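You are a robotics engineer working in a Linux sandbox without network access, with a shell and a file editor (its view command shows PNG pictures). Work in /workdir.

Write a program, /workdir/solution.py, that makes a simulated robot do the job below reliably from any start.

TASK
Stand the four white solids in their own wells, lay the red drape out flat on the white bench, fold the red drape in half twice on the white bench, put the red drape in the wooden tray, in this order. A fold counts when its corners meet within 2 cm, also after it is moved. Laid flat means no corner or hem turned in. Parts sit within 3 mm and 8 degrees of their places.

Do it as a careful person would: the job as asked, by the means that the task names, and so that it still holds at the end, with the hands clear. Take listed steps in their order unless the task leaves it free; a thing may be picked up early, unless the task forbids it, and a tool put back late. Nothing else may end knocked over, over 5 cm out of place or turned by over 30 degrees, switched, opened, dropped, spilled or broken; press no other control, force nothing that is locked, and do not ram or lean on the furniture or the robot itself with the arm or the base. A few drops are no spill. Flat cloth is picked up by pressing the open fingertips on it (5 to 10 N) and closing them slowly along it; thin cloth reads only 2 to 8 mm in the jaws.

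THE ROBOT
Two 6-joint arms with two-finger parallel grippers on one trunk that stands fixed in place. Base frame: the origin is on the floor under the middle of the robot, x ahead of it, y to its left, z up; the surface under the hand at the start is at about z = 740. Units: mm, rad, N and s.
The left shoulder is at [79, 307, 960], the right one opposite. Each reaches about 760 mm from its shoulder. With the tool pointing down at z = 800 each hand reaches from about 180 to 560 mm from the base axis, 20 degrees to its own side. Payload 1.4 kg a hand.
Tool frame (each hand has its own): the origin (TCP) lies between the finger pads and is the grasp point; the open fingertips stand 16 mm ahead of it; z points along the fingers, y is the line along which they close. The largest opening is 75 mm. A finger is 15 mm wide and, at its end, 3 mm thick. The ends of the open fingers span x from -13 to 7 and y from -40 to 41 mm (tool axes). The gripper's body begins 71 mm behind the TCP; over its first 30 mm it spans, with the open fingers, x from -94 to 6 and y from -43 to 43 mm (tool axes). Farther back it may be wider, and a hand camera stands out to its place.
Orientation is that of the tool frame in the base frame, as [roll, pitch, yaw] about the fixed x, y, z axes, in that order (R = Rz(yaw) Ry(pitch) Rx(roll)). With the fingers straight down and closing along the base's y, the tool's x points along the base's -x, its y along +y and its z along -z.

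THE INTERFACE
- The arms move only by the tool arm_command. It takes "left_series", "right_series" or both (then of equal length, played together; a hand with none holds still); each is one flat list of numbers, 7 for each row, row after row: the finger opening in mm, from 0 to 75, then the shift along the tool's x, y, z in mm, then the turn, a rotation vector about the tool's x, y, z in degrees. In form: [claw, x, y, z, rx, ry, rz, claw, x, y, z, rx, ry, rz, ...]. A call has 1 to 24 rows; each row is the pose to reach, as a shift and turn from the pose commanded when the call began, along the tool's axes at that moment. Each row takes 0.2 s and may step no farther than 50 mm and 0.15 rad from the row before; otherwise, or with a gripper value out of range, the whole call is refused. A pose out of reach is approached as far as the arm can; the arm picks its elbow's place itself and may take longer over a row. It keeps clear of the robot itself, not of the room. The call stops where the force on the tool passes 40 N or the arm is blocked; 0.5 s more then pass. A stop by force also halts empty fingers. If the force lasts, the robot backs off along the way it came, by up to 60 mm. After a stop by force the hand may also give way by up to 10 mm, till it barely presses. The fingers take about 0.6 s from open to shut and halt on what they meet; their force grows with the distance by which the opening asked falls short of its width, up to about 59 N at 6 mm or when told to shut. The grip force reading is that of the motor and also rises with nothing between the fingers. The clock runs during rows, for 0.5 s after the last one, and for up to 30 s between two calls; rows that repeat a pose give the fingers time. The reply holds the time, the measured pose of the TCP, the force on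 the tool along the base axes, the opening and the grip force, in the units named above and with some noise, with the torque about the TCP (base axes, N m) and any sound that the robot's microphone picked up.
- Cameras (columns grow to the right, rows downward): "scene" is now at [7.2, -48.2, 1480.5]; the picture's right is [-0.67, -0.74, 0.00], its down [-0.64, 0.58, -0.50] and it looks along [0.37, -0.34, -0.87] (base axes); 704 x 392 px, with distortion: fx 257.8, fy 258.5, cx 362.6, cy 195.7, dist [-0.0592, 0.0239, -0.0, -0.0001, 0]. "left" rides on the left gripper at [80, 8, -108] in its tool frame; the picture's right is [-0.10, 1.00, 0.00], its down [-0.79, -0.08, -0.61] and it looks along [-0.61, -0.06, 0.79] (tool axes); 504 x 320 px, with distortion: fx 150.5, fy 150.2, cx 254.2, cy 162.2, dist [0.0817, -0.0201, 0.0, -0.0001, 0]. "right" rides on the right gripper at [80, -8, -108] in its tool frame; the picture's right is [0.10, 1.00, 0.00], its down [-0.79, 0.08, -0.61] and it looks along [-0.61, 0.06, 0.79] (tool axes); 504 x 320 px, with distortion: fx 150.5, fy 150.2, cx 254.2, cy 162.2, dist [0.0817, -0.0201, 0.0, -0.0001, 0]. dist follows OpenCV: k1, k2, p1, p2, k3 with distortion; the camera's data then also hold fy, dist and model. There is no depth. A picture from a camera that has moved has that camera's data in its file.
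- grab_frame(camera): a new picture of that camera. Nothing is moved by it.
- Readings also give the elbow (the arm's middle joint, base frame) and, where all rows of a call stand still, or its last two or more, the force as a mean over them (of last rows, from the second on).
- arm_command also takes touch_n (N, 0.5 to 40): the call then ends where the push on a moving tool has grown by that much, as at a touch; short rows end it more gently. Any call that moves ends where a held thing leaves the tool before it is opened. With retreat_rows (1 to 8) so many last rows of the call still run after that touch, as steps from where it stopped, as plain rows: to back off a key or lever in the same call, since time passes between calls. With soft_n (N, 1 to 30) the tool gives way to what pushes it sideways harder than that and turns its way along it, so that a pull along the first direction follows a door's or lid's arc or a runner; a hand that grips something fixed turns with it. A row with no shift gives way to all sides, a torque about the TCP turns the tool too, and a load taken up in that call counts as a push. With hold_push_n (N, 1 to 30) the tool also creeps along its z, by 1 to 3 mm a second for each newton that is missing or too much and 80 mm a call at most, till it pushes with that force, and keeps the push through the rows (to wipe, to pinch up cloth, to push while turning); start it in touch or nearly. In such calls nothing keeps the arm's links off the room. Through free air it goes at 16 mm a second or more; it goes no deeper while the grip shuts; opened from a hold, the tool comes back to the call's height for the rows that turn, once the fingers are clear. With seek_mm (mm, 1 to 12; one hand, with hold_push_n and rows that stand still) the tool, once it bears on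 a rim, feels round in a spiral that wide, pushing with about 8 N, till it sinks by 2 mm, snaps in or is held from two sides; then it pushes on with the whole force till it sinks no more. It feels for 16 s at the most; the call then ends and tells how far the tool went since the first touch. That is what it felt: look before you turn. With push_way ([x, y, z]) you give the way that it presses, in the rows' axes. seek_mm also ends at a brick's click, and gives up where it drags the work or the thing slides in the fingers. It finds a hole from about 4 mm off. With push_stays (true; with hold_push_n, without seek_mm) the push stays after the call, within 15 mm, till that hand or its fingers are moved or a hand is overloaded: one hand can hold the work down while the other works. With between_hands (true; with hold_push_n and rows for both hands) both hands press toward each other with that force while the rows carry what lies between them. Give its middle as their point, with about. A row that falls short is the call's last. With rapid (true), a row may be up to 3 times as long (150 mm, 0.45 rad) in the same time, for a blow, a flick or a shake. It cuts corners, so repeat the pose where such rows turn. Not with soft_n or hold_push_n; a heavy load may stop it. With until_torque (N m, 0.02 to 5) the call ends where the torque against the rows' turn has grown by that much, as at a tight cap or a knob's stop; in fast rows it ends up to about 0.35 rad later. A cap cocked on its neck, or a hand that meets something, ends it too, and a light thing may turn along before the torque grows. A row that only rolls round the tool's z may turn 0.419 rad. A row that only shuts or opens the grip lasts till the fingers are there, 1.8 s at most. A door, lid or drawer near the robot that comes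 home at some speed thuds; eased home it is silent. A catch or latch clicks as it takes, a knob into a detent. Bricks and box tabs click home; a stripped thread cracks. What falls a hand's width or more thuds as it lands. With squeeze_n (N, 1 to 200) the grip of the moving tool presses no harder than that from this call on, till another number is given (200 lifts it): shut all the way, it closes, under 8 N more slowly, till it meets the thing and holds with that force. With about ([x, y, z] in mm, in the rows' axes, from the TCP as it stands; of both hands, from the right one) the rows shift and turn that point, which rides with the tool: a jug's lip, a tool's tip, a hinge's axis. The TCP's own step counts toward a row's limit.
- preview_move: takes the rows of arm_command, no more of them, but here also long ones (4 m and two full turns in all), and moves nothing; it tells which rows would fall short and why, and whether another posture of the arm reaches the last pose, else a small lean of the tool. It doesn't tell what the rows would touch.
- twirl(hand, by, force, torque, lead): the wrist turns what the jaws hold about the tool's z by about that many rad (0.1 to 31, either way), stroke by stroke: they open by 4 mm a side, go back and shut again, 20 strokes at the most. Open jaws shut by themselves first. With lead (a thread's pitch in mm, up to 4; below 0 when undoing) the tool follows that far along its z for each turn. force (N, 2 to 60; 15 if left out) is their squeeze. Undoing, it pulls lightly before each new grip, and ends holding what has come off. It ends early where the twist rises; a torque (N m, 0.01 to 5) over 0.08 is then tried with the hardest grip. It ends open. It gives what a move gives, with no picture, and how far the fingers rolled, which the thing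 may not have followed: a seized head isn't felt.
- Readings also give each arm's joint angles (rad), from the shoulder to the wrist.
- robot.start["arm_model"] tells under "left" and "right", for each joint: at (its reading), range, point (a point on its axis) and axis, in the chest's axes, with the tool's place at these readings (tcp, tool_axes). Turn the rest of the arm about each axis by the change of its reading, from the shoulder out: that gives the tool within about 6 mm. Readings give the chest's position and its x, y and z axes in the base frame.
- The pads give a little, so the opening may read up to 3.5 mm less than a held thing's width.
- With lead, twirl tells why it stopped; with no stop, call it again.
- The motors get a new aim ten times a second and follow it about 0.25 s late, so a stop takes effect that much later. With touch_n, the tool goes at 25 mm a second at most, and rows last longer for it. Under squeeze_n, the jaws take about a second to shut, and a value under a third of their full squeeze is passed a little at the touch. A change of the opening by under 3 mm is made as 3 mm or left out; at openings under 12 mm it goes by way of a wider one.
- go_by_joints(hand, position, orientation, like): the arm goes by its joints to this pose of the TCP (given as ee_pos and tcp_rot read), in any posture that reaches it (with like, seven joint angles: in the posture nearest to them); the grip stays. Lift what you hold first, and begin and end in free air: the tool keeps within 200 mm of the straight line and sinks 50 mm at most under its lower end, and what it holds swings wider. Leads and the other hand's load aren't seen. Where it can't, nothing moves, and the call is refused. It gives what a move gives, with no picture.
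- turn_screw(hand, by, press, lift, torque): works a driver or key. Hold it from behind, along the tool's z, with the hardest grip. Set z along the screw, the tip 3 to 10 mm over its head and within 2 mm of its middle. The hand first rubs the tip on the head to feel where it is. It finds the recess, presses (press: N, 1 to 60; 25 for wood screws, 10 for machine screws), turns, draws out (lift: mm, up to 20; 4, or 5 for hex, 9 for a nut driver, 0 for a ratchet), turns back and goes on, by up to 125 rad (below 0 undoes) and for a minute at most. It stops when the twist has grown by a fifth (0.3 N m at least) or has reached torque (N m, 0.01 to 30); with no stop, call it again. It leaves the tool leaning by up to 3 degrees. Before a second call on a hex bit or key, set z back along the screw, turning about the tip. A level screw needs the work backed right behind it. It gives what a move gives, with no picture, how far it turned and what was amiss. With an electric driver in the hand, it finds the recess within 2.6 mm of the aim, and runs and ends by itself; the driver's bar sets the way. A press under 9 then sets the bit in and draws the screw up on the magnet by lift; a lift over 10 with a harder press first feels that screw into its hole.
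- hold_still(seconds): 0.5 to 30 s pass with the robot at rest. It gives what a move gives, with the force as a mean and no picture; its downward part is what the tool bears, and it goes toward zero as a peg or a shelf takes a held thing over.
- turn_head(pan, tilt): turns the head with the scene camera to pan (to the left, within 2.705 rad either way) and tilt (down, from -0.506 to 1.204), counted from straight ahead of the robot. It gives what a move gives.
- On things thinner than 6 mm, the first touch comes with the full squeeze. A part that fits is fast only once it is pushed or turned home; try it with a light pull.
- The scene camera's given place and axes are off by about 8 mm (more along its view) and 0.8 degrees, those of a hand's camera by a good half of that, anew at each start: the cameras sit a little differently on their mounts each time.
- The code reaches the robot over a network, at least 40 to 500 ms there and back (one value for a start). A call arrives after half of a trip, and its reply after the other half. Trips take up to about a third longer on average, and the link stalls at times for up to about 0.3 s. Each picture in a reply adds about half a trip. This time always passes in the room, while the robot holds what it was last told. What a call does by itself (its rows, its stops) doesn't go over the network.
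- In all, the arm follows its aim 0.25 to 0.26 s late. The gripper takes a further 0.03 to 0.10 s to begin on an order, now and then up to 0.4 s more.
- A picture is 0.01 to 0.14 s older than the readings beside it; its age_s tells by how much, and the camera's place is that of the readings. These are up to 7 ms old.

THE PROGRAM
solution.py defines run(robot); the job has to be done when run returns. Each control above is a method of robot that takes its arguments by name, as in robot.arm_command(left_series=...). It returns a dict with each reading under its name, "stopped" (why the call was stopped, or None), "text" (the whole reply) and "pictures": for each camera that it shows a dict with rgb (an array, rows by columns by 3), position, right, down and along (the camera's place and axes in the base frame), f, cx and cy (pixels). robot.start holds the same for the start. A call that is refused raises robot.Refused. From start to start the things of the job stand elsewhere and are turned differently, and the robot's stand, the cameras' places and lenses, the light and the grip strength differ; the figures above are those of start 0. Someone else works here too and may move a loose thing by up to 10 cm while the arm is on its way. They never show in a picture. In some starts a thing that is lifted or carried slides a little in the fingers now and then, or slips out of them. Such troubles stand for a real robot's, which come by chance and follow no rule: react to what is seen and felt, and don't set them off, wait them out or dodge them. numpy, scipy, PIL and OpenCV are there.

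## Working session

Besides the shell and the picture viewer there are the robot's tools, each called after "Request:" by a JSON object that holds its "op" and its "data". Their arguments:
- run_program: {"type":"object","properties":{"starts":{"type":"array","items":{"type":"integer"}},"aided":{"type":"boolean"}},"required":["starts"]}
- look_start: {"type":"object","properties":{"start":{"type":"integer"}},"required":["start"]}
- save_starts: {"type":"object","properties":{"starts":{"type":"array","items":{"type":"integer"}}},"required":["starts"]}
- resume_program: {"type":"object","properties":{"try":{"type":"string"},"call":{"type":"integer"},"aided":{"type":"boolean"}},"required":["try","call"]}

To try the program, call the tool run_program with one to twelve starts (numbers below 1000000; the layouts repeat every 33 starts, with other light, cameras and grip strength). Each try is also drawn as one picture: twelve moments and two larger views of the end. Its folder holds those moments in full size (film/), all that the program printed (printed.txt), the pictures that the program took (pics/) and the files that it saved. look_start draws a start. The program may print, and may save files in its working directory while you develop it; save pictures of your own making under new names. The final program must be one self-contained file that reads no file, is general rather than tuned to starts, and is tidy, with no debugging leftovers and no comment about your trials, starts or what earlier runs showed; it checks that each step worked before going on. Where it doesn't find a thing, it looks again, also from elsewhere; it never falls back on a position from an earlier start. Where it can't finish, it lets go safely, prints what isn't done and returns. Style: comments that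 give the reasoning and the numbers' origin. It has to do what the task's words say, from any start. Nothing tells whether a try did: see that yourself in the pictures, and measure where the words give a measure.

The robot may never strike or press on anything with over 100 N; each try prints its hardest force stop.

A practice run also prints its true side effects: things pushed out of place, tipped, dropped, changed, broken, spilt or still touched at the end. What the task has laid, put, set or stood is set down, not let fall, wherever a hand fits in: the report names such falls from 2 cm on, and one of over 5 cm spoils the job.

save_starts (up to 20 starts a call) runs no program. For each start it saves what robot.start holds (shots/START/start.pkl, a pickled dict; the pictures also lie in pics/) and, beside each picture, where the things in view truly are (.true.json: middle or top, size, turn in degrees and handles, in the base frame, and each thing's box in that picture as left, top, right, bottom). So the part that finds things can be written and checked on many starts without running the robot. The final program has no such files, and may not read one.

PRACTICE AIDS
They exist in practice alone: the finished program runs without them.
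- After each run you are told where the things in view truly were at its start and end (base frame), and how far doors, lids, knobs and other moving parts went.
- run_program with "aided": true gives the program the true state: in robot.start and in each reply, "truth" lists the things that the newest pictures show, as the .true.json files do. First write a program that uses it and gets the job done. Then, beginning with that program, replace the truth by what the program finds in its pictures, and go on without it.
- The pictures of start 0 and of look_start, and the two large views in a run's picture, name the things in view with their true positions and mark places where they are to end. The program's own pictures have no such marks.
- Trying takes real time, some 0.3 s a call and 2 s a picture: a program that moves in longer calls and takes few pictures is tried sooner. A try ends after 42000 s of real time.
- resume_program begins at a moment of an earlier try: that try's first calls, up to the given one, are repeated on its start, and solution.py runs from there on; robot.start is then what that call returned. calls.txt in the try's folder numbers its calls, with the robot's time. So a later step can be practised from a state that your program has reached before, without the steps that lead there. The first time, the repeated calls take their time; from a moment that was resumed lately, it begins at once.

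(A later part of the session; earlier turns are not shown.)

```bash
cd /workdir; cat src/75_hands.py
```

```text
# -------------------------------------------------------- handling the drape

FINGERTIP = np.array([0.0, 0.0, TIP])
TIP_HALF = 7.0  # half the length of a fingertip's end
PRESS = 7.0  # N
FIRM = 10.0  # N; with less, the wrist's friction can keep one of two open fingers off the cloth
LIGHT = 4.0  # N; this gathers only the top layer
EMPTY = 0.6  # shut fingers read 0 mm, with one layer between them 1.4 mm or more


class Pinch:
    """Where the two fingertips come down: the inner one on the cloth, where it stays, and the
    outer one on the bench beside it, from where it shoves the edge against the other."""

    span = 58.0
    tipped = 0.033  # rad; the outer finger stands 2 mm lower, so that no edge gets under it
    drift = 0.5     # the share of the span by which the hand moves as it shuts
    rise = 0.0      # the height of the point midway between the fingertips

    def __init__(self, inner, way, merit=0.0, span=None):
        self.inner, self.way, self.merit, self.span = at_height(inner, BENCH_Z), way, merit, span or self.span
        self.p, self.outer = self.inner - self.span / 2 * way, self.inner - self.span * way
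        self.yaw = heading(way) + np.pi / 2


class Pleat(Pinch):
    """A pinch with both fingertips on the cloth.

    The cloth keeps the crease of a pinch, so that an edge stays turned in after it.
    A pleat, though, can be drawn flat again by the fingers that made it.
    """

    span, tipped = 56.0, 0.0
    drift = 0.35   # a hand that is ahead of its fingers rocks onto the inner one
    margin = 16.0  # from the hems to the outer fingertip, which may land 8 mm off
    depth = span + margin


class CornerPleat(Pleat):
    """A short pleat, for a corner that juts out of a heap by little."""

    span, margin = 48.0, 10.0


class DiagonalPleat(Pleat):
    """A pleat across a corner; two of them are opened by pulling the corners apart."""

    span, margin = 58.0, 28.0


class Toe(DiagonalPleat):
    """The fingers of such a pleat when it is open again; only the outer one bears on the cloth."""

    tipped, drift = 0.12, 0.0
    rise = DiagonalPleat.span / 2 * np.sin(tipped)


class MiddlePleat(Pleat):
    """A pleat that both fingers gather alike, so that its ridge forms midway."""

    span, drift = 50.0, 0.0


class Scoop(Pinch):
    """Slanted fingers, of which the outer one slides under an edge that stands up, 2 mm over the bench."""

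    span, tipped = 40.0, 0.55
    rise = 2 + span / 2 * np.sin(tipped)


class Dab(Pinch):
    """Shut fingertips that only press on the cloth."""

    span, tipped = 0.0, 0.0


class Spread(Dab):
    """Open fingertips that only press on the cloth."""

    span = 74.0


def dabs(place, way):
    """Ways to press shut fingertips on a place."""
    return [Dab(place, rz(turn) @ way) for turn in np.arange(4) * np.pi / 4]


def diagonal_pleat(corner, hems, kind=DiagonalPleat):
    """A pleat whose crest cuts a corner off, given the ways of the two hems from there."""
    way = unit(hems[0] + hems[1])
    return kind(corner + (kind.margin + kind.span) * way, way)


def hem_ways(left, right):
    """The ways of the two hems from either end of a third, as seen from outside the cloth."""
    along = unit(right - left)
    return [(way, np.cross(UP, along)) for way in (along, -along)]


def middle_pleats(left, right, margins=(Pleat.margin, Pleat.margin), kind=MiddlePleat):
    """Pleats at both ends of a line along which the drape is to be lifted."""
    along = unit(right - left)
    away = np.cross(UP, along)
    return [kind(end + margin * way + kind.span / 2 * away, away)
            for end, way, margin in zip((left, right), (along, -along), margins)]


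def tip_pinches(point, hems, across):
    """Ways to pinch a tip of the cloth; it hangs best from fingers that close across the lifted edge."""
    middle = unit(hems[0] + hems[1])
    # From here on the cloth is wide enough for a fingertip that is a few millimetres off.
    base = point + min(14 / norm(np.cross(middle, hems[0])), 30) * middle
    ways = [rz(np.radians(skew)) @ middle for skew in range(-45, 46, 15)]
    return [Pinch(base + 30 * way, way, 0.2 * way @ across) for way in ways]


def corner_pleats(point, hems, across, deeper=0.0):
    """Ways to pleat a true corner, so far from its tip that the cloth's weight opens the crease again."""
    lifted, side = sorted(hems, key=lambda hem: hem @ across)
    outer = point + Pleat.margin * lifted + CornerPleat.margin * side
    return [CornerPleat(outer + (deeper + CornerPleat.span) * way, way, way @ side - 0.6)
            for way in (unit(side + share * lifted) for share in (0.0, 0.25, 0.55, 1.0))]


class Grip:
    """A way for an arm to stand on a pinch."""

    def __init__(self, arm, pinch, yaw, lean):
        self.arm, self.pinch, self.yaw, self.lean = arm, pinch, yaw, lean
        self.R = turn_matrix(pinch.tipped * np.cross(pinch.way, UP)) @ tool_turn(yaw, lean)
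        self.facing = np.sign(self.R[:, 1] @ pinch.way)  # which of the fingers is the inner one
        self.merit = pinch.merit - 0.3 * lean ** 2
        self.q = arm.joints(*self.pose())

    def turns_into(self, other):
        """Whether the hand gets from this grip to another with the same finger inside, by the short way round."""
        return (self.arm, self.facing) == (other.arm, other.facing) and abs(self.yaw - other.yaw) < 2.2

    def pose(self, height=0.0, shut=False):
        """The tool's pose with the lowest corners of its fingertips so high over the bench."""
        lowest = FINGERTIP - [TIP_HALF * np.clip(8 * self.R[2, 0], -1, 1), 0, 0]
        middle = self.pinch.p + shut * self.pinch.drift * self.pinch.span * self.pinch.way - self.R @ FINGERTIP
        return at_height(middle, BENCH_Z + self.pinch.rise + height - self.R[2] @ lowest), self.R


def resampled(points, count):
    """So many points at even steps along a broken line, its first point left out."""
    return spread_over(points, count, np.cumsum(np.append(0, norm(np.diff(points, axis=0)) + 1e-6)))


def give_way(wishes, tilts, obstacles=()):
    """Tilt hands about their fingertips ({arm: (place, turn)}) no more than reach, obstacles and each other demand.

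    The search begins at tilts, a rotation vector for each hand. Gives the new
    tilts, the joint angles by hand, and by how much the worst margin falls short.
    """
    def poses(x):
        turns = [turn_matrix(tilt) @ R for tilt, (_, R) in zip(x.reshape(-1, 3), wishes.values())]
        return {arm: (tip - R @ FINGERTIP, R) for R, (arm, (tip, _)) in zip(turns, wishes.items())}

    def joints(x):
        return {arm.hand: arm.joints(*pose) for arm, pose in poses(x).items()}

    def lacks(x):
        margins = [arm.leeways(*pose) - 0.1 for arm, pose in poses(x).items()]
        for p, R in poses(x).values():
            balls = OPEN_HAND[BEHIND_FINGERS]
            margins += [[(thing.gap(p + balls[:, :3] @ R.T) - balls[:, 3] - 12).min() / 100] for thing in obstacles]
        if len(wishes) == 2:
            margins.append([(arms_gap(**joints(x)) - ARMS_APART) / 150])
        return np.maximum(-np.concatenate(margins), 0)

    def residuals(x):
        # A twist about the vertical wrinkles the cloth more than a tilt does.
        return np.concatenate([x * np.tile([1, 1, 1.5], len(wishes)), 0.7 * (x - tilts), 15 * lacks(x)])

    if tilts.any() or lacks(tilts).any():
        tilts = least_squares(lambda x: residuals(x - 1), tilts + 1, diff_step=2e-3, ftol=1e-2, xtol=1e-3,
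                              x_scale=0.1, max_nfev=25).x.round(3) - 1
    return tilts, joints(tilts), lacks(tilts).max()


def tilted(toward, degrees):
    """The turn that takes the top of an upright hand that way."""
    return turn_matrix(np.radians(degrees) * np.cross(UP, toward))


def openings(grips):
    return {grip.arm: grip.pinch.span for grip in grips}


def fingertips(pose):
    return pose[0] + pose[1] @ FINGERTIP


class Hands:
    """Pinching, carrying and releasing cloth."""

    def __init__(self, cell):
        self.cell = cell
        self.held = {}     # the grip of each arm that holds cloth
        self.bearing = {}  # the turn that is wished for its hand
        self.tilt = {}     # and how that has given way

    def obstacles(self, tray):
        """What the hands must keep clear of; of the tray, only its walls."""
        walls = [TRAY_WALL.at(tray.place(136 * level(side)), tray.R @ rz(side)) for side in np.arange(4) * np.pi / 2]
        return walls + [thing for thing in self.cell.obstacles(but=SHEET) if thing is not self.cell.tray]

    def grips(self, arm, pinches, tray=None):
        """The grips of an arm on any of the pinches that are within its reach, the best first."""
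        grips, obstacles, balls = [], self.obstacles(tray or self.cell.tray), hand_balls(pinches[0].span)
        balls = balls[balls[:, 2] < 0]  # the fingertips are meant to touch the bench
        pinches = [pinch for pinch in pinches if min(
            thing.gap(np.linspace(pinch.outer, pinch.inner, 4) + 6 * UP).min() for thing in obstacles) > 15]
        for pinch, flip in itertools.product(pinches, (0, np.pi)):
            azimuth = heading(pinch.p - arm.shoulder)
            for lean in LEANS:
                grip = Grip(arm, pinch, azimuth + wrap(pinch.yaw + flip - azimuth), lean)
                ease = self.cell.ease(arm, *grip.pose(), balls, obstacles)
                grip.merit += min(ease, 0.45) - 0.03 * abs(grip.yaw - azimuth)
                grips += [grip] * bool(ease > 0.05)
        return sorted(grips, key=lambda grip: -grip.merit)

    def pair(self, for_left, for_right, suits=bool, tray=None):
        """The best grips of both hands, on their choices of pinches, that keep the arms apart, or None."""
        lefts = list(filter(suits, self.grips(self.cell.left, for_left, tray)))
        pairs = itertools.product(lefts, lefts and filter(suits, self.grips(self.cell.right, for_right, tray)))
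        for pair in sorted(pairs, key=lambda pair: -pair[0].merit - pair[1].merit)[:8000]:
            if (arms_gap(pair[0].q, pair[1].q) > ARMS_APART
                    and arms_gap(*(grip.arm.joints(*grip.pose(LIFT)) for grip in pair)) > ARMS_APART):
                return pair
        return None

    def toes(self, ends):
        """The fingers on the ends of a hem that has been set down."""
        return [[diagonal_pleat(end, hems, Toe)] for end, hems in zip(ends, hem_ways(*ends))]

    def hem_pair(self, pleats, goals):
        """Grips on the ends of a hem with which it can be set down again at goals, or None."""
        landings = [grip for arm, toes in zip(self.cell.arms, self.toes(goals)) for grip in self.grips(arm, toes)]
        return self.pair(*zip(pleats), lambda grip: any(grip.turns_into(landing) for landing in landings))

    def hover(self, grips):
        self.cell.travel_all({grip.arm: grip.pose(LIFT) for grip in grips}, claw=openings(grips), rest=0)
        self.cell.play({grip.arm: grip.arm.line(*grip.pose(40), 20) for grip in grips})

    def approach(self, grips, outline):
        """Bring the hands over their pinches, and see that the drape still lies as in outline."""
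        cell = self.cell
        self.hover(grips)
        views = [cell.look(grip.arm) for grip in grips]
        shares = [outline.agreement(view, grip.pinch.p) for grip, view in zip(grips, views)]
        for grip, view in zip(grips, views): show(view, [], "over" + grip.arm.hand[0], [outline.points[::3], [grip.pinch.inner, grip.pinch.outer]], 1)  # dev
        for grip, share in zip(grips, shares): print("   agreement %.2f" % share, grip.arm.hand, grip.pinch.inner[:2], np.degrees([grip.yaw, grip.lean]).round(), "%.2f" % grip.merit, type(grip.pinch).__name__)  # dev
        if min(shares) < 0.75:
            # Glare can hide the cloth's colour from a hand's camera, so the head has the last word.
            view = cell.glance()
            if min(outline.agreement(view, grip.pinch.p) for grip in grips) < 0.88:
                raise Moved("the drape no longer lies where it was seen")
            self.hover(grips)

    def press(self, grips, force, within=np.inf):
        """Set the fingertips down, within so many mm along the line on which they close, and press them on.

        Under the push the cloth goes along with them, so it is the first touch that counts.
        """
        cell, arms = self.cell, [grip.arm for grip in grips]
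        cell.play({grip.arm: grip.arm.line(*grip.pose(30), 20, rows=3) for grip in grips}, claw=openings(grips))
        cell.settle(arms, tries=2)
        # A push that begins in the air would swing the soft hand aside.
        cell.play({grip.arm: grip.arm.line(*grip.pose(-1), 5) for grip in grips}, rest=1)
        if any(arm.pose[0][2] > arm.goal[0][2] + 18 for arm in arms):
            raise Moved("a finger has landed on something")
        print("   touch", *[arm.pose[0] - arm.goal[0] for arm in arms])  # dev
        for _ in range(4):
            misses = {grip: (grip.pinch.p - fingertips(grip.arm.pose)) @ grip.pinch.way for grip in grips}
            if within < 99: print("   misses", np.array(list(misses.values())))  # dev
            aims = {grip.arm: grip.arm.goal[0] + 0.7 * miss * grip.pinch.way
                    for grip, miss in misses.items() if abs(miss) > within}
            if not aims:
                break
            cell.play({arm: arm.line(arm.goal[0] + 8 * UP, rows=2) + [arm.joints(aim + 20 * UP, arm.goal[1])] * 2
                       for arm, aim in aims.items()}, rest=0)
            cell.play({arm: arm.line(aim, step=5) for arm, aim in aims.items()}, rest=1)
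        cell.play({arm: arm.line(arm.goal[0] + UP, rows=3) for arm in arms}, push=-force * UP)
        for grip in grips:
            self.bearing[grip.arm], self.tilt[grip.arm] = grip.R, np.zeros(3)

    def pinch(self, grips, force):
        """Press the open fingertips down, close them slowly and lift them a little.

        It takes the force only to start the pleat; at the end it would draw in more cloth than was meant.
        """
        cell, arms = self.cell, [grip.arm for grip in grips]
        self.press(grips, force)
        for arm in arms: print("   pressed", arm.hand, arm.pose[0] - arm.goal[0], arm.force)  # dev
        self.held.update({grip.arm: grip for grip in grips})
        cell.play({grip.arm: grip.arm.line(*grip.pose(shut=True), rows=10) for grip in grips},
                  push=-0.65 * force * UP, claw=0.0)
        for arm in arms: print("   shut", arm.hand, arm.pose[0] - arm.goal[0], arm.force)  # dev
        cell.play({grip.arm: grip.arm.line(*grip.pose(15, shut=True), 7) for grip in grips})
        print("   widths", [arm.width for arm in arms], "call", SPY[0].calls)  # dev

    def scoop(self, grips, far):
        """Set the fingers down, advance them so far and shut them."""
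        cell, arms = self.cell, [grip.arm for grip in grips]
        cell.play({grip.arm: grip.arm.line(*grip.pose(25), 20, rows=2) for grip in grips}, claw=openings(grips))
        cell.settle(arms, tries=2)
        cell.play({grip.arm: grip.arm.line(*grip.pose(), 6) for grip in grips}, rest=0)
        cell.play({grip.arm: grip.arm.line(grip.arm.goal[0] + far * grip.pinch.way, step=6) for grip in grips})
        print("   scoop", *[g.arm.pose[0] - g.arm.goal[0] for g in grips]); trace(cell, "under", look=cell.right)  # dev
        cell.stay(arms, 6, claw=0.0)
        for grip in grips:
            self.held[grip.arm], self.bearing[grip.arm], self.tilt[grip.arm] = grip, grip.R, np.zeros(3)
        if any(arm.width < EMPTY for arm in arms):
            raise Moved("the fingers got no cloth")

    def course(self, ways, vectors, step):
        """Joint rows that take the fingertips along broken lines ({arm: points}) while the hands turn by rotation vectors.

        Cloth doesn't mind a twist, so the hands give way as far as the arms need it. Also gives
        how they have given way in the end, and by how much each row falls short of its margins.
        """
        lines = [[fingertips(arm.goal), *points] for arm, points in ways.items()]
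        count = int(max(*150 * norm(list(vectors.values())),
                        *(norm(np.diff(line, axis=0)).sum() for line in lines)) / step) + 1
        tilts, rows, lacks = np.concatenate([self.tilt[arm] for arm in ways]), [], []
        for t, *places in zip(np.arange(1, count + 1) / count, *(resampled(line, count) for line in lines)):
            near = [thing for thing in self.cell.obstacles(but=SHEET) if thing.gap(np.array(places)).min() < 180]
            tilts, joints, lack = give_way({arm: (p, turn_matrix(t * vectors[arm]) @ self.bearing[arm])
                                            for arm, p in zip(ways, places)}, tilts, near)
            rows.append(joints)
            lacks.append(lack)
        return rows, tilts.reshape(-1, 3), lacks

    def carry(self, ways, turn=np.eye(3), step=25.0, **options):
        """Take the fingertips along broken lines while the hands turn by a matrix, or by one each."""
        vectors = {arm: turn_vector(turn[arm] if isinstance(turn, dict) else turn) for arm in ways}
        rows, tilts, lacks = self.course(ways, vectors, step)
        if max(lacks) > 0.02 or abs(tilts).max() > 0.5: print("   lack %.2f" % max(lacks), np.degrees(tilts).round().ravel())  # dev
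        if max(lacks) > 0.2:
            raise Failed("the hands cannot carry the drape that way")
        for arm, tilt in zip(ways, tilts):
            self.tilt[arm], self.bearing[arm] = tilt, turn_matrix(vectors[arm]) @ self.bearing[arm]
        self.cell.play({arm: [row[arm.hand] for row in rows] for arm in ways}, **options)
        if any(arm.claw == 0 and arm.width < EMPTY for arm in self.held):
            raise Failed("the drape has slipped from the fingers")

    def can_hold(self, ways):
        """Whether the hands, borne as they are, get along these ways with ease."""
        _, tilts, lacks = self.course(ways, {arm: np.zeros(3) for arm in ways}, 25.0)
        return max(lacks) < 0.03 and norm(tilts).max() < 1.4

    def slide_plan(self, start, end, turn):
        """The best grips at both ends of a slide, during which the hand turns."""
        plans = []
        for arm, way in itertools.product(self.cell.arms, np.arange(4) * np.pi / 4):
            ends = [self.grips(arm, [Spread(p + Spread.span / 2 * level(yaw), level(yaw))])
                    for p, yaw in ((start, way), (end, way + turn))]
            plans += [(a.merit + b.merit, a, b) for a, b in itertools.product(*ends) if abs(b.yaw - a.yaw - turn) < 1]
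        if not plans:
            raise Failed("no hand can slide the folded drape there")
        return max(plans, key=first)[1:]

    def slide(self, outline, start, end, turn):
        """Press two spread fingertips on the folded drape and take it along the bench."""
        start, end = self.slide_plan(start, end, turn)
        self.approach([start], outline)
        self.press([start], 4)
        count = int(max(norm(end.pinch.p - start.pinch.p) / 12, abs(end.yaw - start.yaw) / 0.08)) + 2
        knots = spread_over([(grip.yaw, grip.lean, *grip.pinch.p) for grip in (start, end)], count)
        rows = [Grip(start.arm, Dab(p, level(yaw + np.pi / 2)), yaw, lean).q for yaw, lean, *p in knots]
        self.cell.play({start.arm: rows}, push=-3 * UP)
        print("   slid", start.arm.pose[0] - start.arm.goal[0], start.arm.force, np.degrees(turn_vector(start.arm.pose[1] @ start.arm.goal[1].T)))  # dev
        self.cell.move(start.arm, start.arm.goal[0] + LIFT * UP, step=12, rest=0)

    @property
    def span(self):
        """How far the fingertips of the two hands are apart."""
        return norm(fingertips(self.cell.left.pose) - fingertips(self.cell.right.pose))

    def raise_both(self, height, rest=2):
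        self.carry({arm: [fingertips(arm.goal) + height * UP] for arm in self.cell.arms}, step=16, rest=rest)

    def draw(self, outline, spots, middle, turn):
        """Press on two spots of the drape and slide them along the bench, till their middle is elsewhere and they have turned."""
        start, arms = spots.mean(0), self.cell.arms
        grips = self.pair(*(dabs(spot, unit(spot - start)) for spot in spots))
        if not grips:
            raise Failed("the hands cannot both reach the drape")
        self.approach(grips, outline)
        self.press(grips, 3)
        # The hands part a little, lest they push up a ridge.
        self.carry({arm: [at_height(start + t * (middle - start), BENCH_Z + 2) + rz(t * turn) @ (arm_of + 4 * t * unit(arm_of))
                          for t in np.linspace(0, 1, 9)[1:]] for arm, arm_of in zip(arms, spots - start)},
                   rz(turn), step=12, push=-2 * UP)
        self.raise_both(LIFT)

    def smooth(self, left, right, inward):
        """Stroke two corners outward, which topples one that stands up, press them flat and pull their hem taut.

        The pull goes along the threads; across them it would ruck the cloth up.
        """
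        cell, along = self.cell, unit(left - right)
        outward = dict(zip(cell.arms, (along, -along)))
        ways = [unit(inward - way) for way in outward.values()]
        grips = self.pair(*(dabs(corner + 14 * way, along) for corner, way in zip((left, right), ways)))
        if not grips:
            return
        self.hover(grips)
        cell.play({grip.arm: grip.arm.line(grip.pose(25)[0] + 50 * way, step=15) for grip, way in zip(grips, ways)}, rest=0)
        cell.play({grip.arm: grip.arm.line(grip.pose(8)[0] + 45 * way, step=6) for grip, way in zip(grips, ways)})
        cell.settle(cell.arms, tries=1)
        print("   skim", *[arm.pose[0] - arm.goal[0] for arm in cell.arms])  # dev
        cell.play({grip.arm: grip.arm.line(*grip.pose(7), 9) for grip in grips}, rest=1)
        cell.play({grip.arm: grip.arm.line(*grip.pose(), rows=3) for grip in grips}, push=-6 * UP)
        was = self.span  # dev
        cell.play({arm: arm.line(arm.goal[0] + 12 * way, rows=5) for arm, way in outward.items()},
                  push={arm: 6.0 * (0.5 * way - UP) for arm, way in outward.items()})
        print("   pulled %.0f" % (self.span - was), *[(arm.pose[0] - arm.goal[0]) for arm in cell.arms])  # dev
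        self.ease_off(outward)

    def ease_off(self, outward):
        """End a pull ({arm: its way}) and rise; hands that rose while pulling would snatch the cloth along."""
        self.cell.play({arm: arm.line(arm.goal[0] - 4 * way, rows=2) for arm, way in outward.items()}, push=-3 * UP, rest=0)
        self.cell.play({arm: arm.line(arm.goal[0] + LIFT * UP, step=15) for arm in outward}, rest=0)

    def abreast(self, frame, span, *stations):
        """Ways for both hands, span apart, through stations (x, z) of a frame."""
        return {arm: [frame.place(np.array([x, side * span / 2, z])) for x, z in stations]
                for arm, side in zip(self.cell.arms, (1, -1))}

    def landing(self, ends):
        """The grips in which the hands that hold a hem leave its ends at these places."""
        grips = self.pair(*self.toes(ends), lambda grip: self.held[grip.arm].turns_into(grip))
        if not grips:
            raise Failed("the hem cannot be set down there")
        return grips

    def turns_to(self, bearings):
        return {arm: R @ self.bearing[arm].T for arm, R in bearings.items()}

    def set_down(self, grips, span):
        """Bring the pleated corners down from the far side, press on their flaps and draw them apart.

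        The fingers land pointing outward while they close in a little, which splays the flaps out.
        """
        cell, inner = self.cell, np.array([grip.pinch.inner for grip in grips])
        along = unit(inner[0] - inner[1])
        frame = SHEET.at(inner.mean(0), rz(heading(along) - np.pi / 2))
        splayed = {grip.arm: tilted(grip.pinch.way, 35) @ grip.R for grip in grips}
        self.carry(self.abreast(frame, span, (62, 52)), self.turns_to(splayed), step=20, rest=0)
        self.carry(self.abreast(frame, span, (42, 34)), step=12, rest=0)
        self.carry(self.abreast(frame, span - 20, (40, 8)), step=8, rest=0)
        self.held, outward = {}, dict(zip(cell.arms, (along, -along)))
        pushes = {grip.arm: -PRESS * (UP + 0.4 * grip.pinch.way) for grip in grips}

        def slide(apart, station, **options):
            places = self.abreast(frame, apart, station)
            return {grip.arm: grip.arm.line(places[grip.arm][0] - grip.R @ FINGERTIP, grip.R, **options) for grip in grips}

        cell.play(slide(span - 20, (36, -1), step=25))
        cell.stay(cell.arms, 2, push=-PRESS * UP, rest=0)
        trace(cell, "set", frame, False)  # dev
        cell.play(slide(span, (0, -1), step=9), push=pushes, rest=0)
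        cell.play(slide(span + 14, (-20, Toe.rise - 1), rows=9), Toe.span, pushes, rest=0)
        trace(cell, "opened", frame, False)  # dev
        was = norm(cell.left.pose[0] - cell.right.pose[0])  # dev
        cell.play({arm: arm.line(arm.goal[0] + 8 * way, rows=3) for arm, way in outward.items()},
                  push={arm: PRESS * (0.5 * way - UP) for arm, way in outward.items()})
        print("   tauten %.0f" % (norm(cell.left.pose[0] - cell.right.pose[0]) - was), *[(arm.pose[0] - arm.goal[0], arm.force) for arm in cell.arms])  # dev
        self.ease_off(outward)

    def release(self, toward, opening=50.0, comb=()):
        """Open toward one side only, so that the finger that bears on the cloth doesn't drag it, and rise.

        The pinched hem stands up between the fingers and would topple back. To comb it flat,
        the fingertips first pass points that are given from where they are, with heights over the bench.
        """
        opened, ways, middle = {}, {}, np.mean([arm.goal[0] for arm in self.held], 0)
        for arm in self.held:
            p, R = arm.goal
            out = opening / 2 * R[:, 1] * np.sign(R[:, 1] @ (toward + 0.5 * unit(p - middle)))
            opened[arm] = [fingertips(arm.goal) + out + 2 * max(0.0, -out[2]) * UP]
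            foot = at_height(opened[arm][0], BENCH_Z + abs(out[2]) + TIP_HALF * abs(R[2, 0]))
            ways[arm] = opened[arm] + [foot + point for point in comb]
        self.carry(opened, step=6, claw=opening)
        self.carry({arm: way + [way[-1] + LIFT * UP] for arm, way in ways.items()}, step=10 if len(comb) else 20)
        self.held = {}

    def give_up(self, site):
        """After a mishap: lower what is still held onto the site, and get the hands clear."""
        cell = self.cell
        self.held = {arm: grip for arm, grip in self.held.items() if arm.claw == 0 and arm.width > EMPTY}
        idle = [arm for arm in cell.arms if arm not in self.held]
        try:
            if idle:
                cell.let_go(idle, Pinch.span)
                cell.park(idle)
            if self.held:
                tips = {arm: fingertips(arm.goal) for arm in self.held}
                middle = np.mean(list(tips.values()), 0)
                # Cloth that hangs is drawn out over the site; cloth that lies is left there.
                way = [at_height(middle, BENCH_Z + 20)]
                if middle[2] > CLEAR_Z:
                    way = site.place(np.array([[-60, 0, middle[2] - BENCH_Z], [130, 0, 20]]))
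                self.carry({arm: tip - middle + np.array(way) for arm, tip in tips.items()}, step=20)
                self.release(site.R[:, 0])
        except Failed as trouble:
            print(f"Letting go where the hands are: {trouble}.")
            for arm in cell.arms:
                arm.claw = Pinch.span
            cell.back_off(cell.arms)
            self.held = {}

    def stretch(self, most):
        """Draw the hands apart till the cloth between them is taut; gives their distance."""
        left, right = arms = self.cell.arms
        while True:
            ends = [fingertips(arm.goal) for arm in arms]
            asked, span = norm(ends[0] - ends[1]), self.span
            if asked - span > 18 or asked > most:
                print("   stretch %.0f %.0f" % (asked, span))  # dev
                return span
            out = 10 * unit(ends[0] - ends[1])
            self.carry({left: [ends[0] + out], right: [ends[1] - out]})
```

```bash
cd /workdir; cat src/85_fold.py src/70_see_drape.py src/65_room.py
```

```text
# --------------------------------------------------------- folding the drape

STRIP = Prism("drape", 4, HALF, 0.1, length=DRAPE)
TURNED_STRIP = Prism("drape", 4, DRAPE, 0.1, length=HALF)
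PACKET = Prism("drape", 4, HALF, 0.1)  # its x axis points away from the last fold
DABS = 125.0  # from the middle of the once folded drape to the fingertips that slide it
MARGIN = 23.0  # from the free hems to the fingers; farther in, the lower layer lies too firmly to buckle
# The openings down to which the fingers gather, and their push. The lower of two layers needs
# over 7 N to buckle, and once it has, so much would draw a second fold in.
GATHER = (36.0, 13.0), (20.0, 5.0)
HELD_AT = HALF + 6  # the height of the fingertips at which the lifted halves hang just clear


def crowding(cell, sheet, tray):
    """A cost for the room that a sheet lacks."""
    corners = sheet.place(sheet.corners)
    lacks = [ROOM - room_round(sheet, [cell.holder]), ROOM / 2 - room_round(sheet, [cell.board]),
             ROOM - room_round(sheet, [tray]), ROOM - cell.edge_gap(corners).min(), 205 - corners[:, 0].min()]
    return np.square(np.maximum(lacks, 0) / 8).sum()


def side_middles(sheet):
    return sheet.p + np.outer((1, -1), sheet.depths[0] * sheet.R[:, 1])


def check_fold(quad, width, most=14.0):
    """Layers that don't cover each other show as an outline that is too large, or not square."""
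    sides("fold1" if width > HALF else "fold2")  # dev
    excess = abs(quad.lengths - [HALF - 2, width - 1, HALF - 2, width - 1])
    print("   check %.0f" % max(excess.max(), quad.blunt.max(), quad.waves.max()))  # dev
    if max(excess.max(), quad.blunt.max(), quad.waves.max()) > most:
        raise Failed("the corners of the fold do not meet")


class Folding:
    """The third step: two folds.

    Each time, both hands lift the middle line. The halves fall together by their weight, and
    are drawn onto the bench as one. The corners are never pinched, so they stay flat.
    """

    def __init__(self, hands, site):
        self.cell, self.hands, self.site = hands.cell, hands, site
        self.yaw = site.yaw  # across the first fold

    def quad(self, yaw):
        return Quad(Outline(self.cell.glance()), yaw)

    def lift(self, yaw, goal):
        """Lift the middle line, which lies across yaw, over the far side of goal; gives its length when taut."""
        hands = self.hands
        span = norm(fingertips(self.cell.left.goal) - fingertips(self.cell.right.goal))
        hands.raise_both(120, rest=0)
        hands.carry(hands.abreast(goal, span, (150, HELD_AT)), rz(goal.yaw - yaw), step=20)
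        return hands.stretch(span + 30)

    def leave(self, goal):
        """Let go of the fold, and look at what has been laid."""
        self.hands.release(-goal.R[:, 0], 24, np.outer((-20, -45), goal.R[:, 0]) + 12 * UP)
        quad = self.quad(goal.yaw)
        show(quad.outline.view, [], "folded"); trace(self.cell, "folded", goal, False); keep(self.cell, site=(self.site.p, self.site.R), yaw=goal.yaw)  # dev
        return quad

    def first(self):
        cell, hands, quad = self.cell, self.hands, self.quad(self.site.yaw)
        strips = [STRIP.at([x, self.site.p[1] + y, BENCH_Z], self.site.R)
                  for x, y in itertools.product(range(410, 451, 10), range(-100, 101, 10))]
        goal = min(strips, key=lambda strip: (
            crowding(cell, strip, cell.tray) + (strip.p[1] / 200) ** 2 + (strip.p[0] - 420) ** 2 / 900))
        span = self.lift(self.gather(quad, Pleat.margin), goal)
        hands.carry(hands.abreast(goal, span, (150, HELD_AT)), step=10, rest=4)
        trace(cell, "hang", goal, False)  # dev
        # The way down begins shallow, so that a corner that hangs ahead is brushed back, not run over.
        hands.carry(hands.abreast(goal, span, (135, 186), (55, 152), (-42, 42), (-62, 20), (-105, 20)),
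                    tilted(-goal.R[:, 0], 45), step=16)
        check_fold(self.leave(goal), DRAPE)

    def can_halve(self, left, right):
        return self.hands.pair(*zip(middle_pleats(left, right, (Pleat.margin, MARGIN))))

    def turned_places(self, quad):
        """Where both hands get at the middle of the once folded drape side by side, the best first."""
        def cost(sheet):
            halfway = sheet.at((sheet.p + quad.p) / 2, rz((sheet.yaw + heading(quad.out[0])) / 2))
            return (sum(crowding(self.cell, place, self.cell.tray) for place in (sheet, halfway))
                    + np.square([norm(sheet.p - quad.p) / 80, (sheet.yaw - 0.5) / 0.25, max(0, sheet.p[1] - 40) / 70]).sum())

        places = [TURNED_STRIP.at([x, quad.p[1] + y, BENCH_Z], rz(np.radians(yaw))) for x, y, yaw in itertools.product(
            range(380, 461, 20), range(-120, 121, 20), range(0, 46, 5))]
        # It comes to lie a little off its aim.
        for aside, sheet in itertools.product((25, 10), sorted(places, key=cost)[:150]):
            if all(self.can_halve(*side_middles(sheet.at(sheet.p + [12, y, 0], rz(sheet.yaw + turn))))
                   for y, turn in itertools.product((aside, -aside), (0.1, 0.0))):
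                yield sheet

    def second(self):
        """Turn the once folded drape till both hands get at its middle, and halve it."""
        for _ in range(4):
            quad = self.quad(self.yaw)
            along = unit(quad.middles[0] - quad.middles[2])
            if self.yaw != self.site.yaw and self.can_halve(*quad.middles[1::2]):
                return self.finish(heading(along))
            goal = next(self.turned_places(quad), None)
            if not goal:
                break
            print("   turned", goal.p[:2], round(np.degrees(goal.yaw)))  # dev
            self.hands.draw(quad.outline, quad.p + np.outer((DABS, -DABS), along), goal.p, goal.yaw - heading(along))
            self.yaw = goal.yaw - np.pi / 2
            keep(self.cell, site=(self.site.p, self.site.R), yaw=goal.yaw)  # dev
        raise Failed("there is no room for the second fold")

    def off_middle(self, quad, pleats):
        """How far along their way the true middle of each side lies from the pleats on it.

        The head's camera and a hand disagree by some 3 mm, so each hand also looks at the ends of its side.
        """
        hands, way = self.hands, pleats[0].way
        inward, offs, shifts = np.outer((1, -1), unit(pleats[1].p - pleats[0].p)), np.zeros(2), ([], [])
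        for sign in 1, -1:
            hands.hover(hands.pair(*([MiddlePleat(pleat.inner + sign * far * way, way, far / 200) for far in (100, 50, 0)]
                                     for pleat in pleats)))
            for i, arm in enumerate(self.cell.arms):
                view, end = self.cell.look(arm), pleats[i].p + sign * quad.lengths[2 * i] / 2 * way - 8 * inward[i]
                show(view, [], "end" + view.camera.name[0], [[end]], 1)  # dev
                afar = quad.outline.edge(end, sign * way, inward[i]) or 0.0
                offs[i] += sign * afar / 2
                # A slanting view takes an edge that stands up for one that lies farther off.
                if unit(view.p - end)[2] > 0.6 and view.red.mean() > 0.05:
                    near = Outline(view).edge(end, sign * way, inward[i])
                    shifts[i].extend([] if near is None else [sign * (near - afar)])
        print("   ends", offs, *map(np.array, shifts))  # dev
        return offs + [np.mean(shift or 0) for shift in shifts]

    def gather(self, quad, margin):
        """Pleat the middle line of a quad; gives the yaw across it."""
        cell, hands = self.cell, self.hands
        pleats = middle_pleats(*quad.middles[::2], (Pleat.margin, margin))
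        grips, way = hands.pair(*zip(pleats)), pleats[0].way
        if not grips:
            raise Failed("the middle of the drape is out of reach")
        trace(cell, "before", STRIP.at(at_height(quad.p, BENCH_Z), rz(heading(way))), False)  # dev
        # The cloth kinks every 17 mm, and the ridge only forms at the middle kink if the fingers stand within 6 mm of it.
        grips = [Grip(grip.arm, MiddlePleat(grip.pinch.inner + off * way, way), grip.yaw, grip.lean)
                 for grip, off in zip(grips, self.off_middle(quad, pleats))]
        hands.approach(grips, quad.outline)
        self.raise_ridge(grips)
        self.raise_ridge([grip for grip in grips if grip.arm.width < EMPTY])
        return heading(way)

    def raise_ridge(self, grips):
        """Gather the cloth under the fingers; they are lifted off it for the last of their way."""
        cell, arms = self.cell, [grip.arm for grip in grips]
        if not grips:
            return
        self.hands.press(grips, GATHER[0][1], within=1.6)
        trace(cell, "pressed", look=False)  # dev
        for opening, force in GATHER:
            cell.stay(arms, 3, push=-force * UP, claw=opening, rest=1)
        cell.play({arm: arm.line(arm.goal[0] + 1.5 * UP, rows=2) for arm in arms})
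        cell.stay(arms, 2, claw=0.0)
        trace(cell, "shut", look=False)  # dev
        self.hands.held.update({grip.arm: grip for grip in grips})
        cell.play({arm: arm.line(arm.goal[0] + 14 * UP, step=7) for arm in arms})

    def finish(self, yaw):
        cell, hands, quad = self.cell, self.hands, self.quad(yaw)
        packets = [PACKET.at([x, y, BENCH_Z], rz(np.radians(turn)))
                   for x, y, turn in itertools.product(range(380, 421, 10), range(-240, 101, 20), range(0, 26, 5))]
        # Off to the right, the hands hold the drape more upright if it faces the robot.
        goal = min(packets, key=lambda packet: (
            sum(crowding(cell, packet.at(packet.place(x * level(0))), cell.tray) for x in (-30, 120))
            + np.square([packet.p[1] / 100, (packet.p[0] - 380) / 25, (packet.yaw + packet.p[1] / 800) / 0.15]).sum()))
        print("   packet", goal.p[:2], round(np.degrees(goal.yaw)))  # dev
        # Four layers hang fanned out by some 40 mm, the less from a slack fold and from hands that lean the way they go.
        span = self.lift(self.gather(quad, MARGIN), goal) - 10
        hands.carry(hands.abreast(goal, span, (170, HELD_AT + 10)), tilted(-goal.R[:, 0], 45), step=14, rest=0)
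        x = next((x for x in (240, 220, 200) if hands.can_hold(hands.abreast(goal, span, (x, HELD_AT)))), 180)
        hands.carry(hands.abreast(goal, span, (x, HELD_AT + 10), (x, HELD_AT)), step=14, rest=5)
        print("   from", x); trace(cell, "hang", goal, False)  # dev
        # The lowest layer lands with a belly, of which a drag over the bench takes out a third of its length.
        descent = np.array([(-10, 182), (-60, 168), (-120, 156), (-260, 36), (-275, 20)]) + (x, 0)
        hands.carry(hands.abreast(goal, span, *descent, (-105, 20)), step=16)
        check_fold(self.leave(goal), HALF)
        return goal.yaw
# ---------------------------------------------------------- seeing the drape

CLOTH_Z = BENCH_Z + 1.5
OUTLINE_STEP = 2.0
ZOOM = 3  # outlines are traced in a picture enlarged so many times


def cloth_mask(view):
    """The drape in the enlarged picture, cut where its colour is half blended with the ground's."""
    # This mix of the colours is near zero for white, grey, wood and blue alike.
    redness = view.colour @ np.float32([1, -2, 1])
    core = cv2.morphologyEx(np.uint8(view.red & (redness > 0.05)), cv2.MORPH_OPEN, disc(1))
    share = redness / np.maximum(cv2.dilate(cv2.blur(redness, (3, 3)), disc(2)), 0.05)
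    share = np.maximum(share * cv2.dilate(core, disc(2)), cv2.erode(core, disc(1)))
    return np.uint8(cv2.resize(share, None, fx=ZOOM, fy=ZOOM, interpolation=cv2.INTER_LINEAR) > 0.5)


def fit_line(points):
    """A point on the best line, its direction from the first point on, and the scatter about it."""
    middle = points.mean(0)
    _, spread, axes = np.linalg.svd(points - middle, full_matrices=False)
    return middle, axes[0] * np.sign(axes[0] @ (points[-1] - points[0])), spread[1] / len(points) ** 0.5


def crossing(one, other):
    """Where two fitted lines meet."""
    return one[0] + one[1] * np.linalg.lstsq(np.array([one[1], -other[1]]).T, other[0] - one[0], rcond=None)[0][0]


class Tip:
    """A place where an outline juts out, with the two edges that lead away from it."""

    def __init__(self, outline, index):
        self.index = index
        runs = [outline.run(index, way * DRAPE) for way in (1, -1)]
        # The picture's blur rounds off the first few millimetres.
        lines = [fit_line(run[3:22]) for run in runs]
        _, self.hems, scatters = zip(*lines)
        self.angle = np.arccos(np.clip(np.dot(*self.hems), -1, 1))
        self.bluntness = norm(crossing(*lines) - runs[0][0])
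        self.p = crossing(*lines) if self.bluntness < 7 else runs[0][0]
        self.scatter = max(scatters)
        self.lengths = [self.smooth_length(run) for run in runs]
        inside = self.p + np.mgrid[8:41:4, 8:41:4].reshape(2, -1).T @ np.array(self.hems)
        self.roughness = np.log(sample(outline.view.grey, outline.view.project(inside)) + 0.02).std()
        doubts = [(self.angle - np.pi / 2) / 0.2, self.bluntness / 10, self.scatter / 1.0, self.roughness / 0.1,
                  60 / sum(self.lengths)]
        self.cornerness = 1 / (1 + np.square(doubts).sum() ** 2)

    @staticmethod
    def smooth_length(run):
        """How far an edge goes on without a kink."""
        ways = unit(run[10:] - run[3:-7])
        kinks = np.append((ways[7:] * ways[:-7]).sum(1) < np.cos(0.4), True)
        return (kinks.argmax() + 12) * OUTLINE_STEP


class Outline:
    """The drape's outline in a view, as points on the bench, anticlockwise."""

    def __init__(self, view):
        self.view = view
        contours = cv2.findContours(cloth_mask(view), cv2.RETR_EXTERNAL, cv2.CHAIN_APPROX_NONE)[0]
        contour = max(contours, key=cv2.contourArea, default=())
        if len(contour) < 60 * ZOOM:
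            raise Failed("the drape is not to be seen")
        points = view.on_plane((contour[:, 0] + 0.5) / ZOOM - 0.5, CLOTH_Z)
        points = np.clip(np.mean([np.roll(points, k, 0) for k in range(-2, 3)], 0), -1200, 1200)
        area = cv2.contourArea(np.float32(points[:, :2]), oriented=True)
        points, self.area = points[::1 if area > 0 else -1], abs(area)
        way = np.cumsum(norm(points - np.roll(points, 1, 0)))
        stops = np.arange(0, way[-1], OUTLINE_STEP)
        self.points = np.array([np.interp(stops, way, k, period=way[-1]) for k in points.T]).T

    def run(self, index, length):
        """The points from index on for so many mm, clockwise if that is below zero."""
        steps = np.sign(length) * np.arange(abs(length) / OUTLINE_STEP)
        return self.points[(index + steps.astype(int)) % len(self.points)]

    def tips(self):
        ahead, behind = (unit(np.roll(self.points, k, 0) - self.points) for k in (-9, 9))
        turn = np.arctan2(np.cross(ahead, behind)[:, 2], -(ahead * behind).sum(1))
        sharpest = turn >= np.max([np.roll(turn, k) for k in range(-9, 10)], 0)
        seen = sample(cv2.erode(self.view.open, disc(2)), self.view.project(self.points)) > 0
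        return [Tip(self, i) for i in np.flatnonzero(sharpest & seen & (turn > 0.45))]

    def end(self, way):
        """The tip that lies farthest that way."""
        return Tip(self, (self.points @ way).argmax())

    def lack(self, place):
        """How far a place lies outside the outline."""
        return -cv2.pointPolygonTest(np.float32(self.points[:, :2]), tuple(place[:2]), True)

    def agreement(self, view, place):
        """How well another view agrees on the cloth round a place: its overlap over the union."""
        spots = at_height(place, CLOTH_Z) + np.mgrid[-90:91:6, -90:91:6, 0:1].reshape(3, -1).T
        (was_red, was_bare), (is_red, is_bare) = (sample(np.dstack([v.red & v.open, v.bench]), v.project(spots)).T
                                                  for v in (self.view, view))
        overlap = (was_red & is_red).sum() + 1
        return overlap / (overlap + (was_red & is_bare | was_bare & is_red).sum())

    def edge(self, place, out, along):
        """How far beyond a place the edge lies that faces out, over the 50 mm that follow along it; or None."""
        normals = np.cross(unit(np.roll(self.points, -4, 0) - np.roll(self.points, 4, 0)), UP)
        bare = sample(self.view.open, self.view.project(self.points + 3 * normals)) > 0
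        beyond, aside = (self.points - place) @ out, (self.points - place) @ along
        beyond = beyond[bare & (normals @ out > 0.85) & (abs(beyond) < 30) & (abs(aside - 25) < 25)]
        return np.median(beyond) if len(beyond) > 5 else None


class Quad:
    """Four corners fitted to an outline, anticlockwise from the far left one as seen along yaw."""

    def __init__(self, outline, yaw):
        self.outline = outline
        box = cv2.boxPoints(cv2.minAreaRect(np.float32(outline.points[:, :2])))
        ways = sorted(box - box.mean(0), key=lambda way: (heading(way) - yaw) % (2 * np.pi))
        # Each corner is the point that lies farthest out between the box's two sides there.
        ends = [(outline.points[:, :2] @ (unit(way - ways[i - 1]) + unit(way - ways[i - 3]))).argmax()
                for i, way in enumerate(ways)]
        runs = [outline.run(a, max(30, (b - a) % len(outline.points)) * OUTLINE_STEP)
                for a, b in zip(ends, np.roll(ends, -1))]
        # The sides' ends are left out, so that a corner that is turned in is found where it belongs.
        self.corners = np.array([crossing(*(fit_line(run[len(run) // 9:len(run) * 2 // 5])
                                            for run in (runs[i - 1][::-1], runs[i]))) for i in range(4)])
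        sides = np.roll(self.corners, -1, 0) - self.corners
        self.p, self.lengths, self.out = self.corners.mean(0), norm(sides), np.cross(unit(sides), UP)
        self.middles = self.corners + sides / 2
        self.blunt = np.array([outline.lack(corner) for corner in self.corners])
        self.waves = np.array([abs((run[len(run) // 9:-len(run) // 9] - corner) @ out).max()
                               for run, corner, out in zip(runs, self.corners, self.out)])
        print("   quad", self.p[:2], "len", self.lengths, "blunt", self.blunt, "waves", self.waves, "area %.3f" % (outline.area / DRAPE ** 2))  # dev
# ---------------------------------------------------------------- making room

DRAPE = 395.0  # the side of the square drape
HALF = DRAPE / 2
SHEET = Prism("drape", 4, DRAPE, 0.1)
LAY_REACH = 740.0    # from a shoulder to a corner over which the hand can still hold the drape up
NEAREST_X = 214.0    # nearer than this, the robot's beam keeps an upright hand from the hem
ROOM = 30.0          # wanted round the flat drape, which lands within 20 mm of its aim
FINGER_ROOM = 45.0   # wanted beside an edge that is to be pinched


def pinched(margin, ample):
    """A cost that is zero for an ample margin, 1 for none and infinite for less."""
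    return np.inf if margin < 0 else max(0.0, 1 - margin / ample) ** 2


def site_cost(cell, site):
    """How bad a place is for the flat drape; its x axis is the way in which the drape is drawn out."""
    corners = site.place(site.corners[:4])
    reaches = norm((corners - np.repeat([cell.left.shoulder, cell.right.shoulder], 2, 0))[:, :2])
    cost = 2 * pinched(LAY_REACH - reaches.max(), 110) + pinched(corners[:, 0].min() - NEAREST_X, 25)
    if cost == np.inf:
        return cost
    beside_holder = room_round(site, [cell.holder]) - ROOM / 2
    # The tray is easy to shift; the filled holder is left alone if at all possible. Over 240 mm to
    # a side, the other hand hardly gets at the near hem, unless that is turned toward it.
    return (cost + pinched(cell.edge_gap(corners).min() - 8, ROOM) + pinched(cell.wall_gap(corners, 0) - 40, ROOM)
            + pinched(room_round(site, [cell.board]) - 8, ROOM) + 1.5 * site.yaw ** 2
            + (max(0.0, abs(site.p[1] + 150 * site.yaw) - 240) / 70) ** 2
            + min(pinched(beside_holder, 40), 1.5 + abs(beside_holder) / 25)
            + max(0.0, FINGER_ROOM - room_round(site, [cell.tray])) / 300)


def can_slide(cell, thing, goal):
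    """Whether the holder or the tray gets straight to a pose without meeting anything, and stands firm there."""
    others, corners, turn = cell.neighbours(thing), goal.place(goal.corners), wrap(goal.yaw - thing.yaw)
    least = min(8.0, room_round(thing, others) - 1)
    return cell.edge_gap(corners).min() > -thing.across / 9 and cell.wall_gap(corners, 0) > 20 and all(
        room_round(thing.at(thing.p + t * (goal.p - thing.p), rz(t * turn) @ thing.R), others) > least
        for t in (1, 0.75, 0.5, 0.25))


def free_places(cell, thing, within):
    """The poses on the bench to which the holder or the tray can slide, the nearest first."""
    steps = np.arange(-15, 16) * within / 15
    turns = (0.0, wrap(cell.bench.yaw - thing.yaw, np.pi / 2))[:1 + (thing is cell.tray)]
    for x, y, turn in sorted(itertools.product(steps, steps, turns), key=lambda m: np.hypot(*m[:2]) + 150 * abs(m[2])):
        goal = thing.at(thing.p + [x, y, 0], rz(turn) @ thing.R)
        if can_slide(cell, thing, goal):
            yield goal


def nearest_place(cell, thing, within, suits):
    """The nearest free place that suits and to which a hand can bring the thing, or None."""
    if suits(thing):
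        return thing
    tried = []
    for goal in free_places(cell, thing, within):
        if all(norm(goal.p - p) > within / 8 for p in tried) and suits(goal):
            if cell.shift_plan(thing, goal)[0] > 0:
                return goal
            tried.append(goal.p)
            if len(tried) == 6:
                break
    return None


def plan_site(cell):
    """Where to lay the drape out, and where the holder and the tray must stand for that."""
    sites = [SHEET.at([x, y, BENCH_Z], rz(np.radians(yaw)))
             for x, y, yaw in itertools.product(range(390, 521, 10), range(-450, 451, 10), range(-30, 31, 5))]
    tried = []
    for cost, site in sorted(((site_cost(cell, site), site) for site in sites), key=first):
        if cost == np.inf:
            break
        if all(norm(site.p - p) > 15 for p in tried):
            tried.append(site.p)
            goals = {thing: nearest_place(cell, thing, within, lambda goal: room_round(goal, [site]) > least(goal))
                     for thing, within, least in ((cell.holder, 180, lambda goal: ROOM / (1 + (goal is cell.holder))),
                                                  (cell.tray, 260, lambda goal: FINGER_ROOM))}
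            if all(goals.values()):
                print("site", site.p[:2], round(np.degrees(site.yaw)), "%.2f" % cost, len(tried), [(goal.p - thing.p)[:2] for thing, goal in goals.items()])  # dev
                return site, goals
    raise Failed("there is no room to lay the drape out")


def clear_site(cell, site):
    """The site if it is still free, else a new one, with the holder and the tray shifted off it."""
    if site and room_round(site, [cell.holder, cell.tray]) > 5:
        return site
    site, goals = plan_site(cell)
    for thing, goal in goals.items():
        cell.shift(thing, goal)
    return site
```

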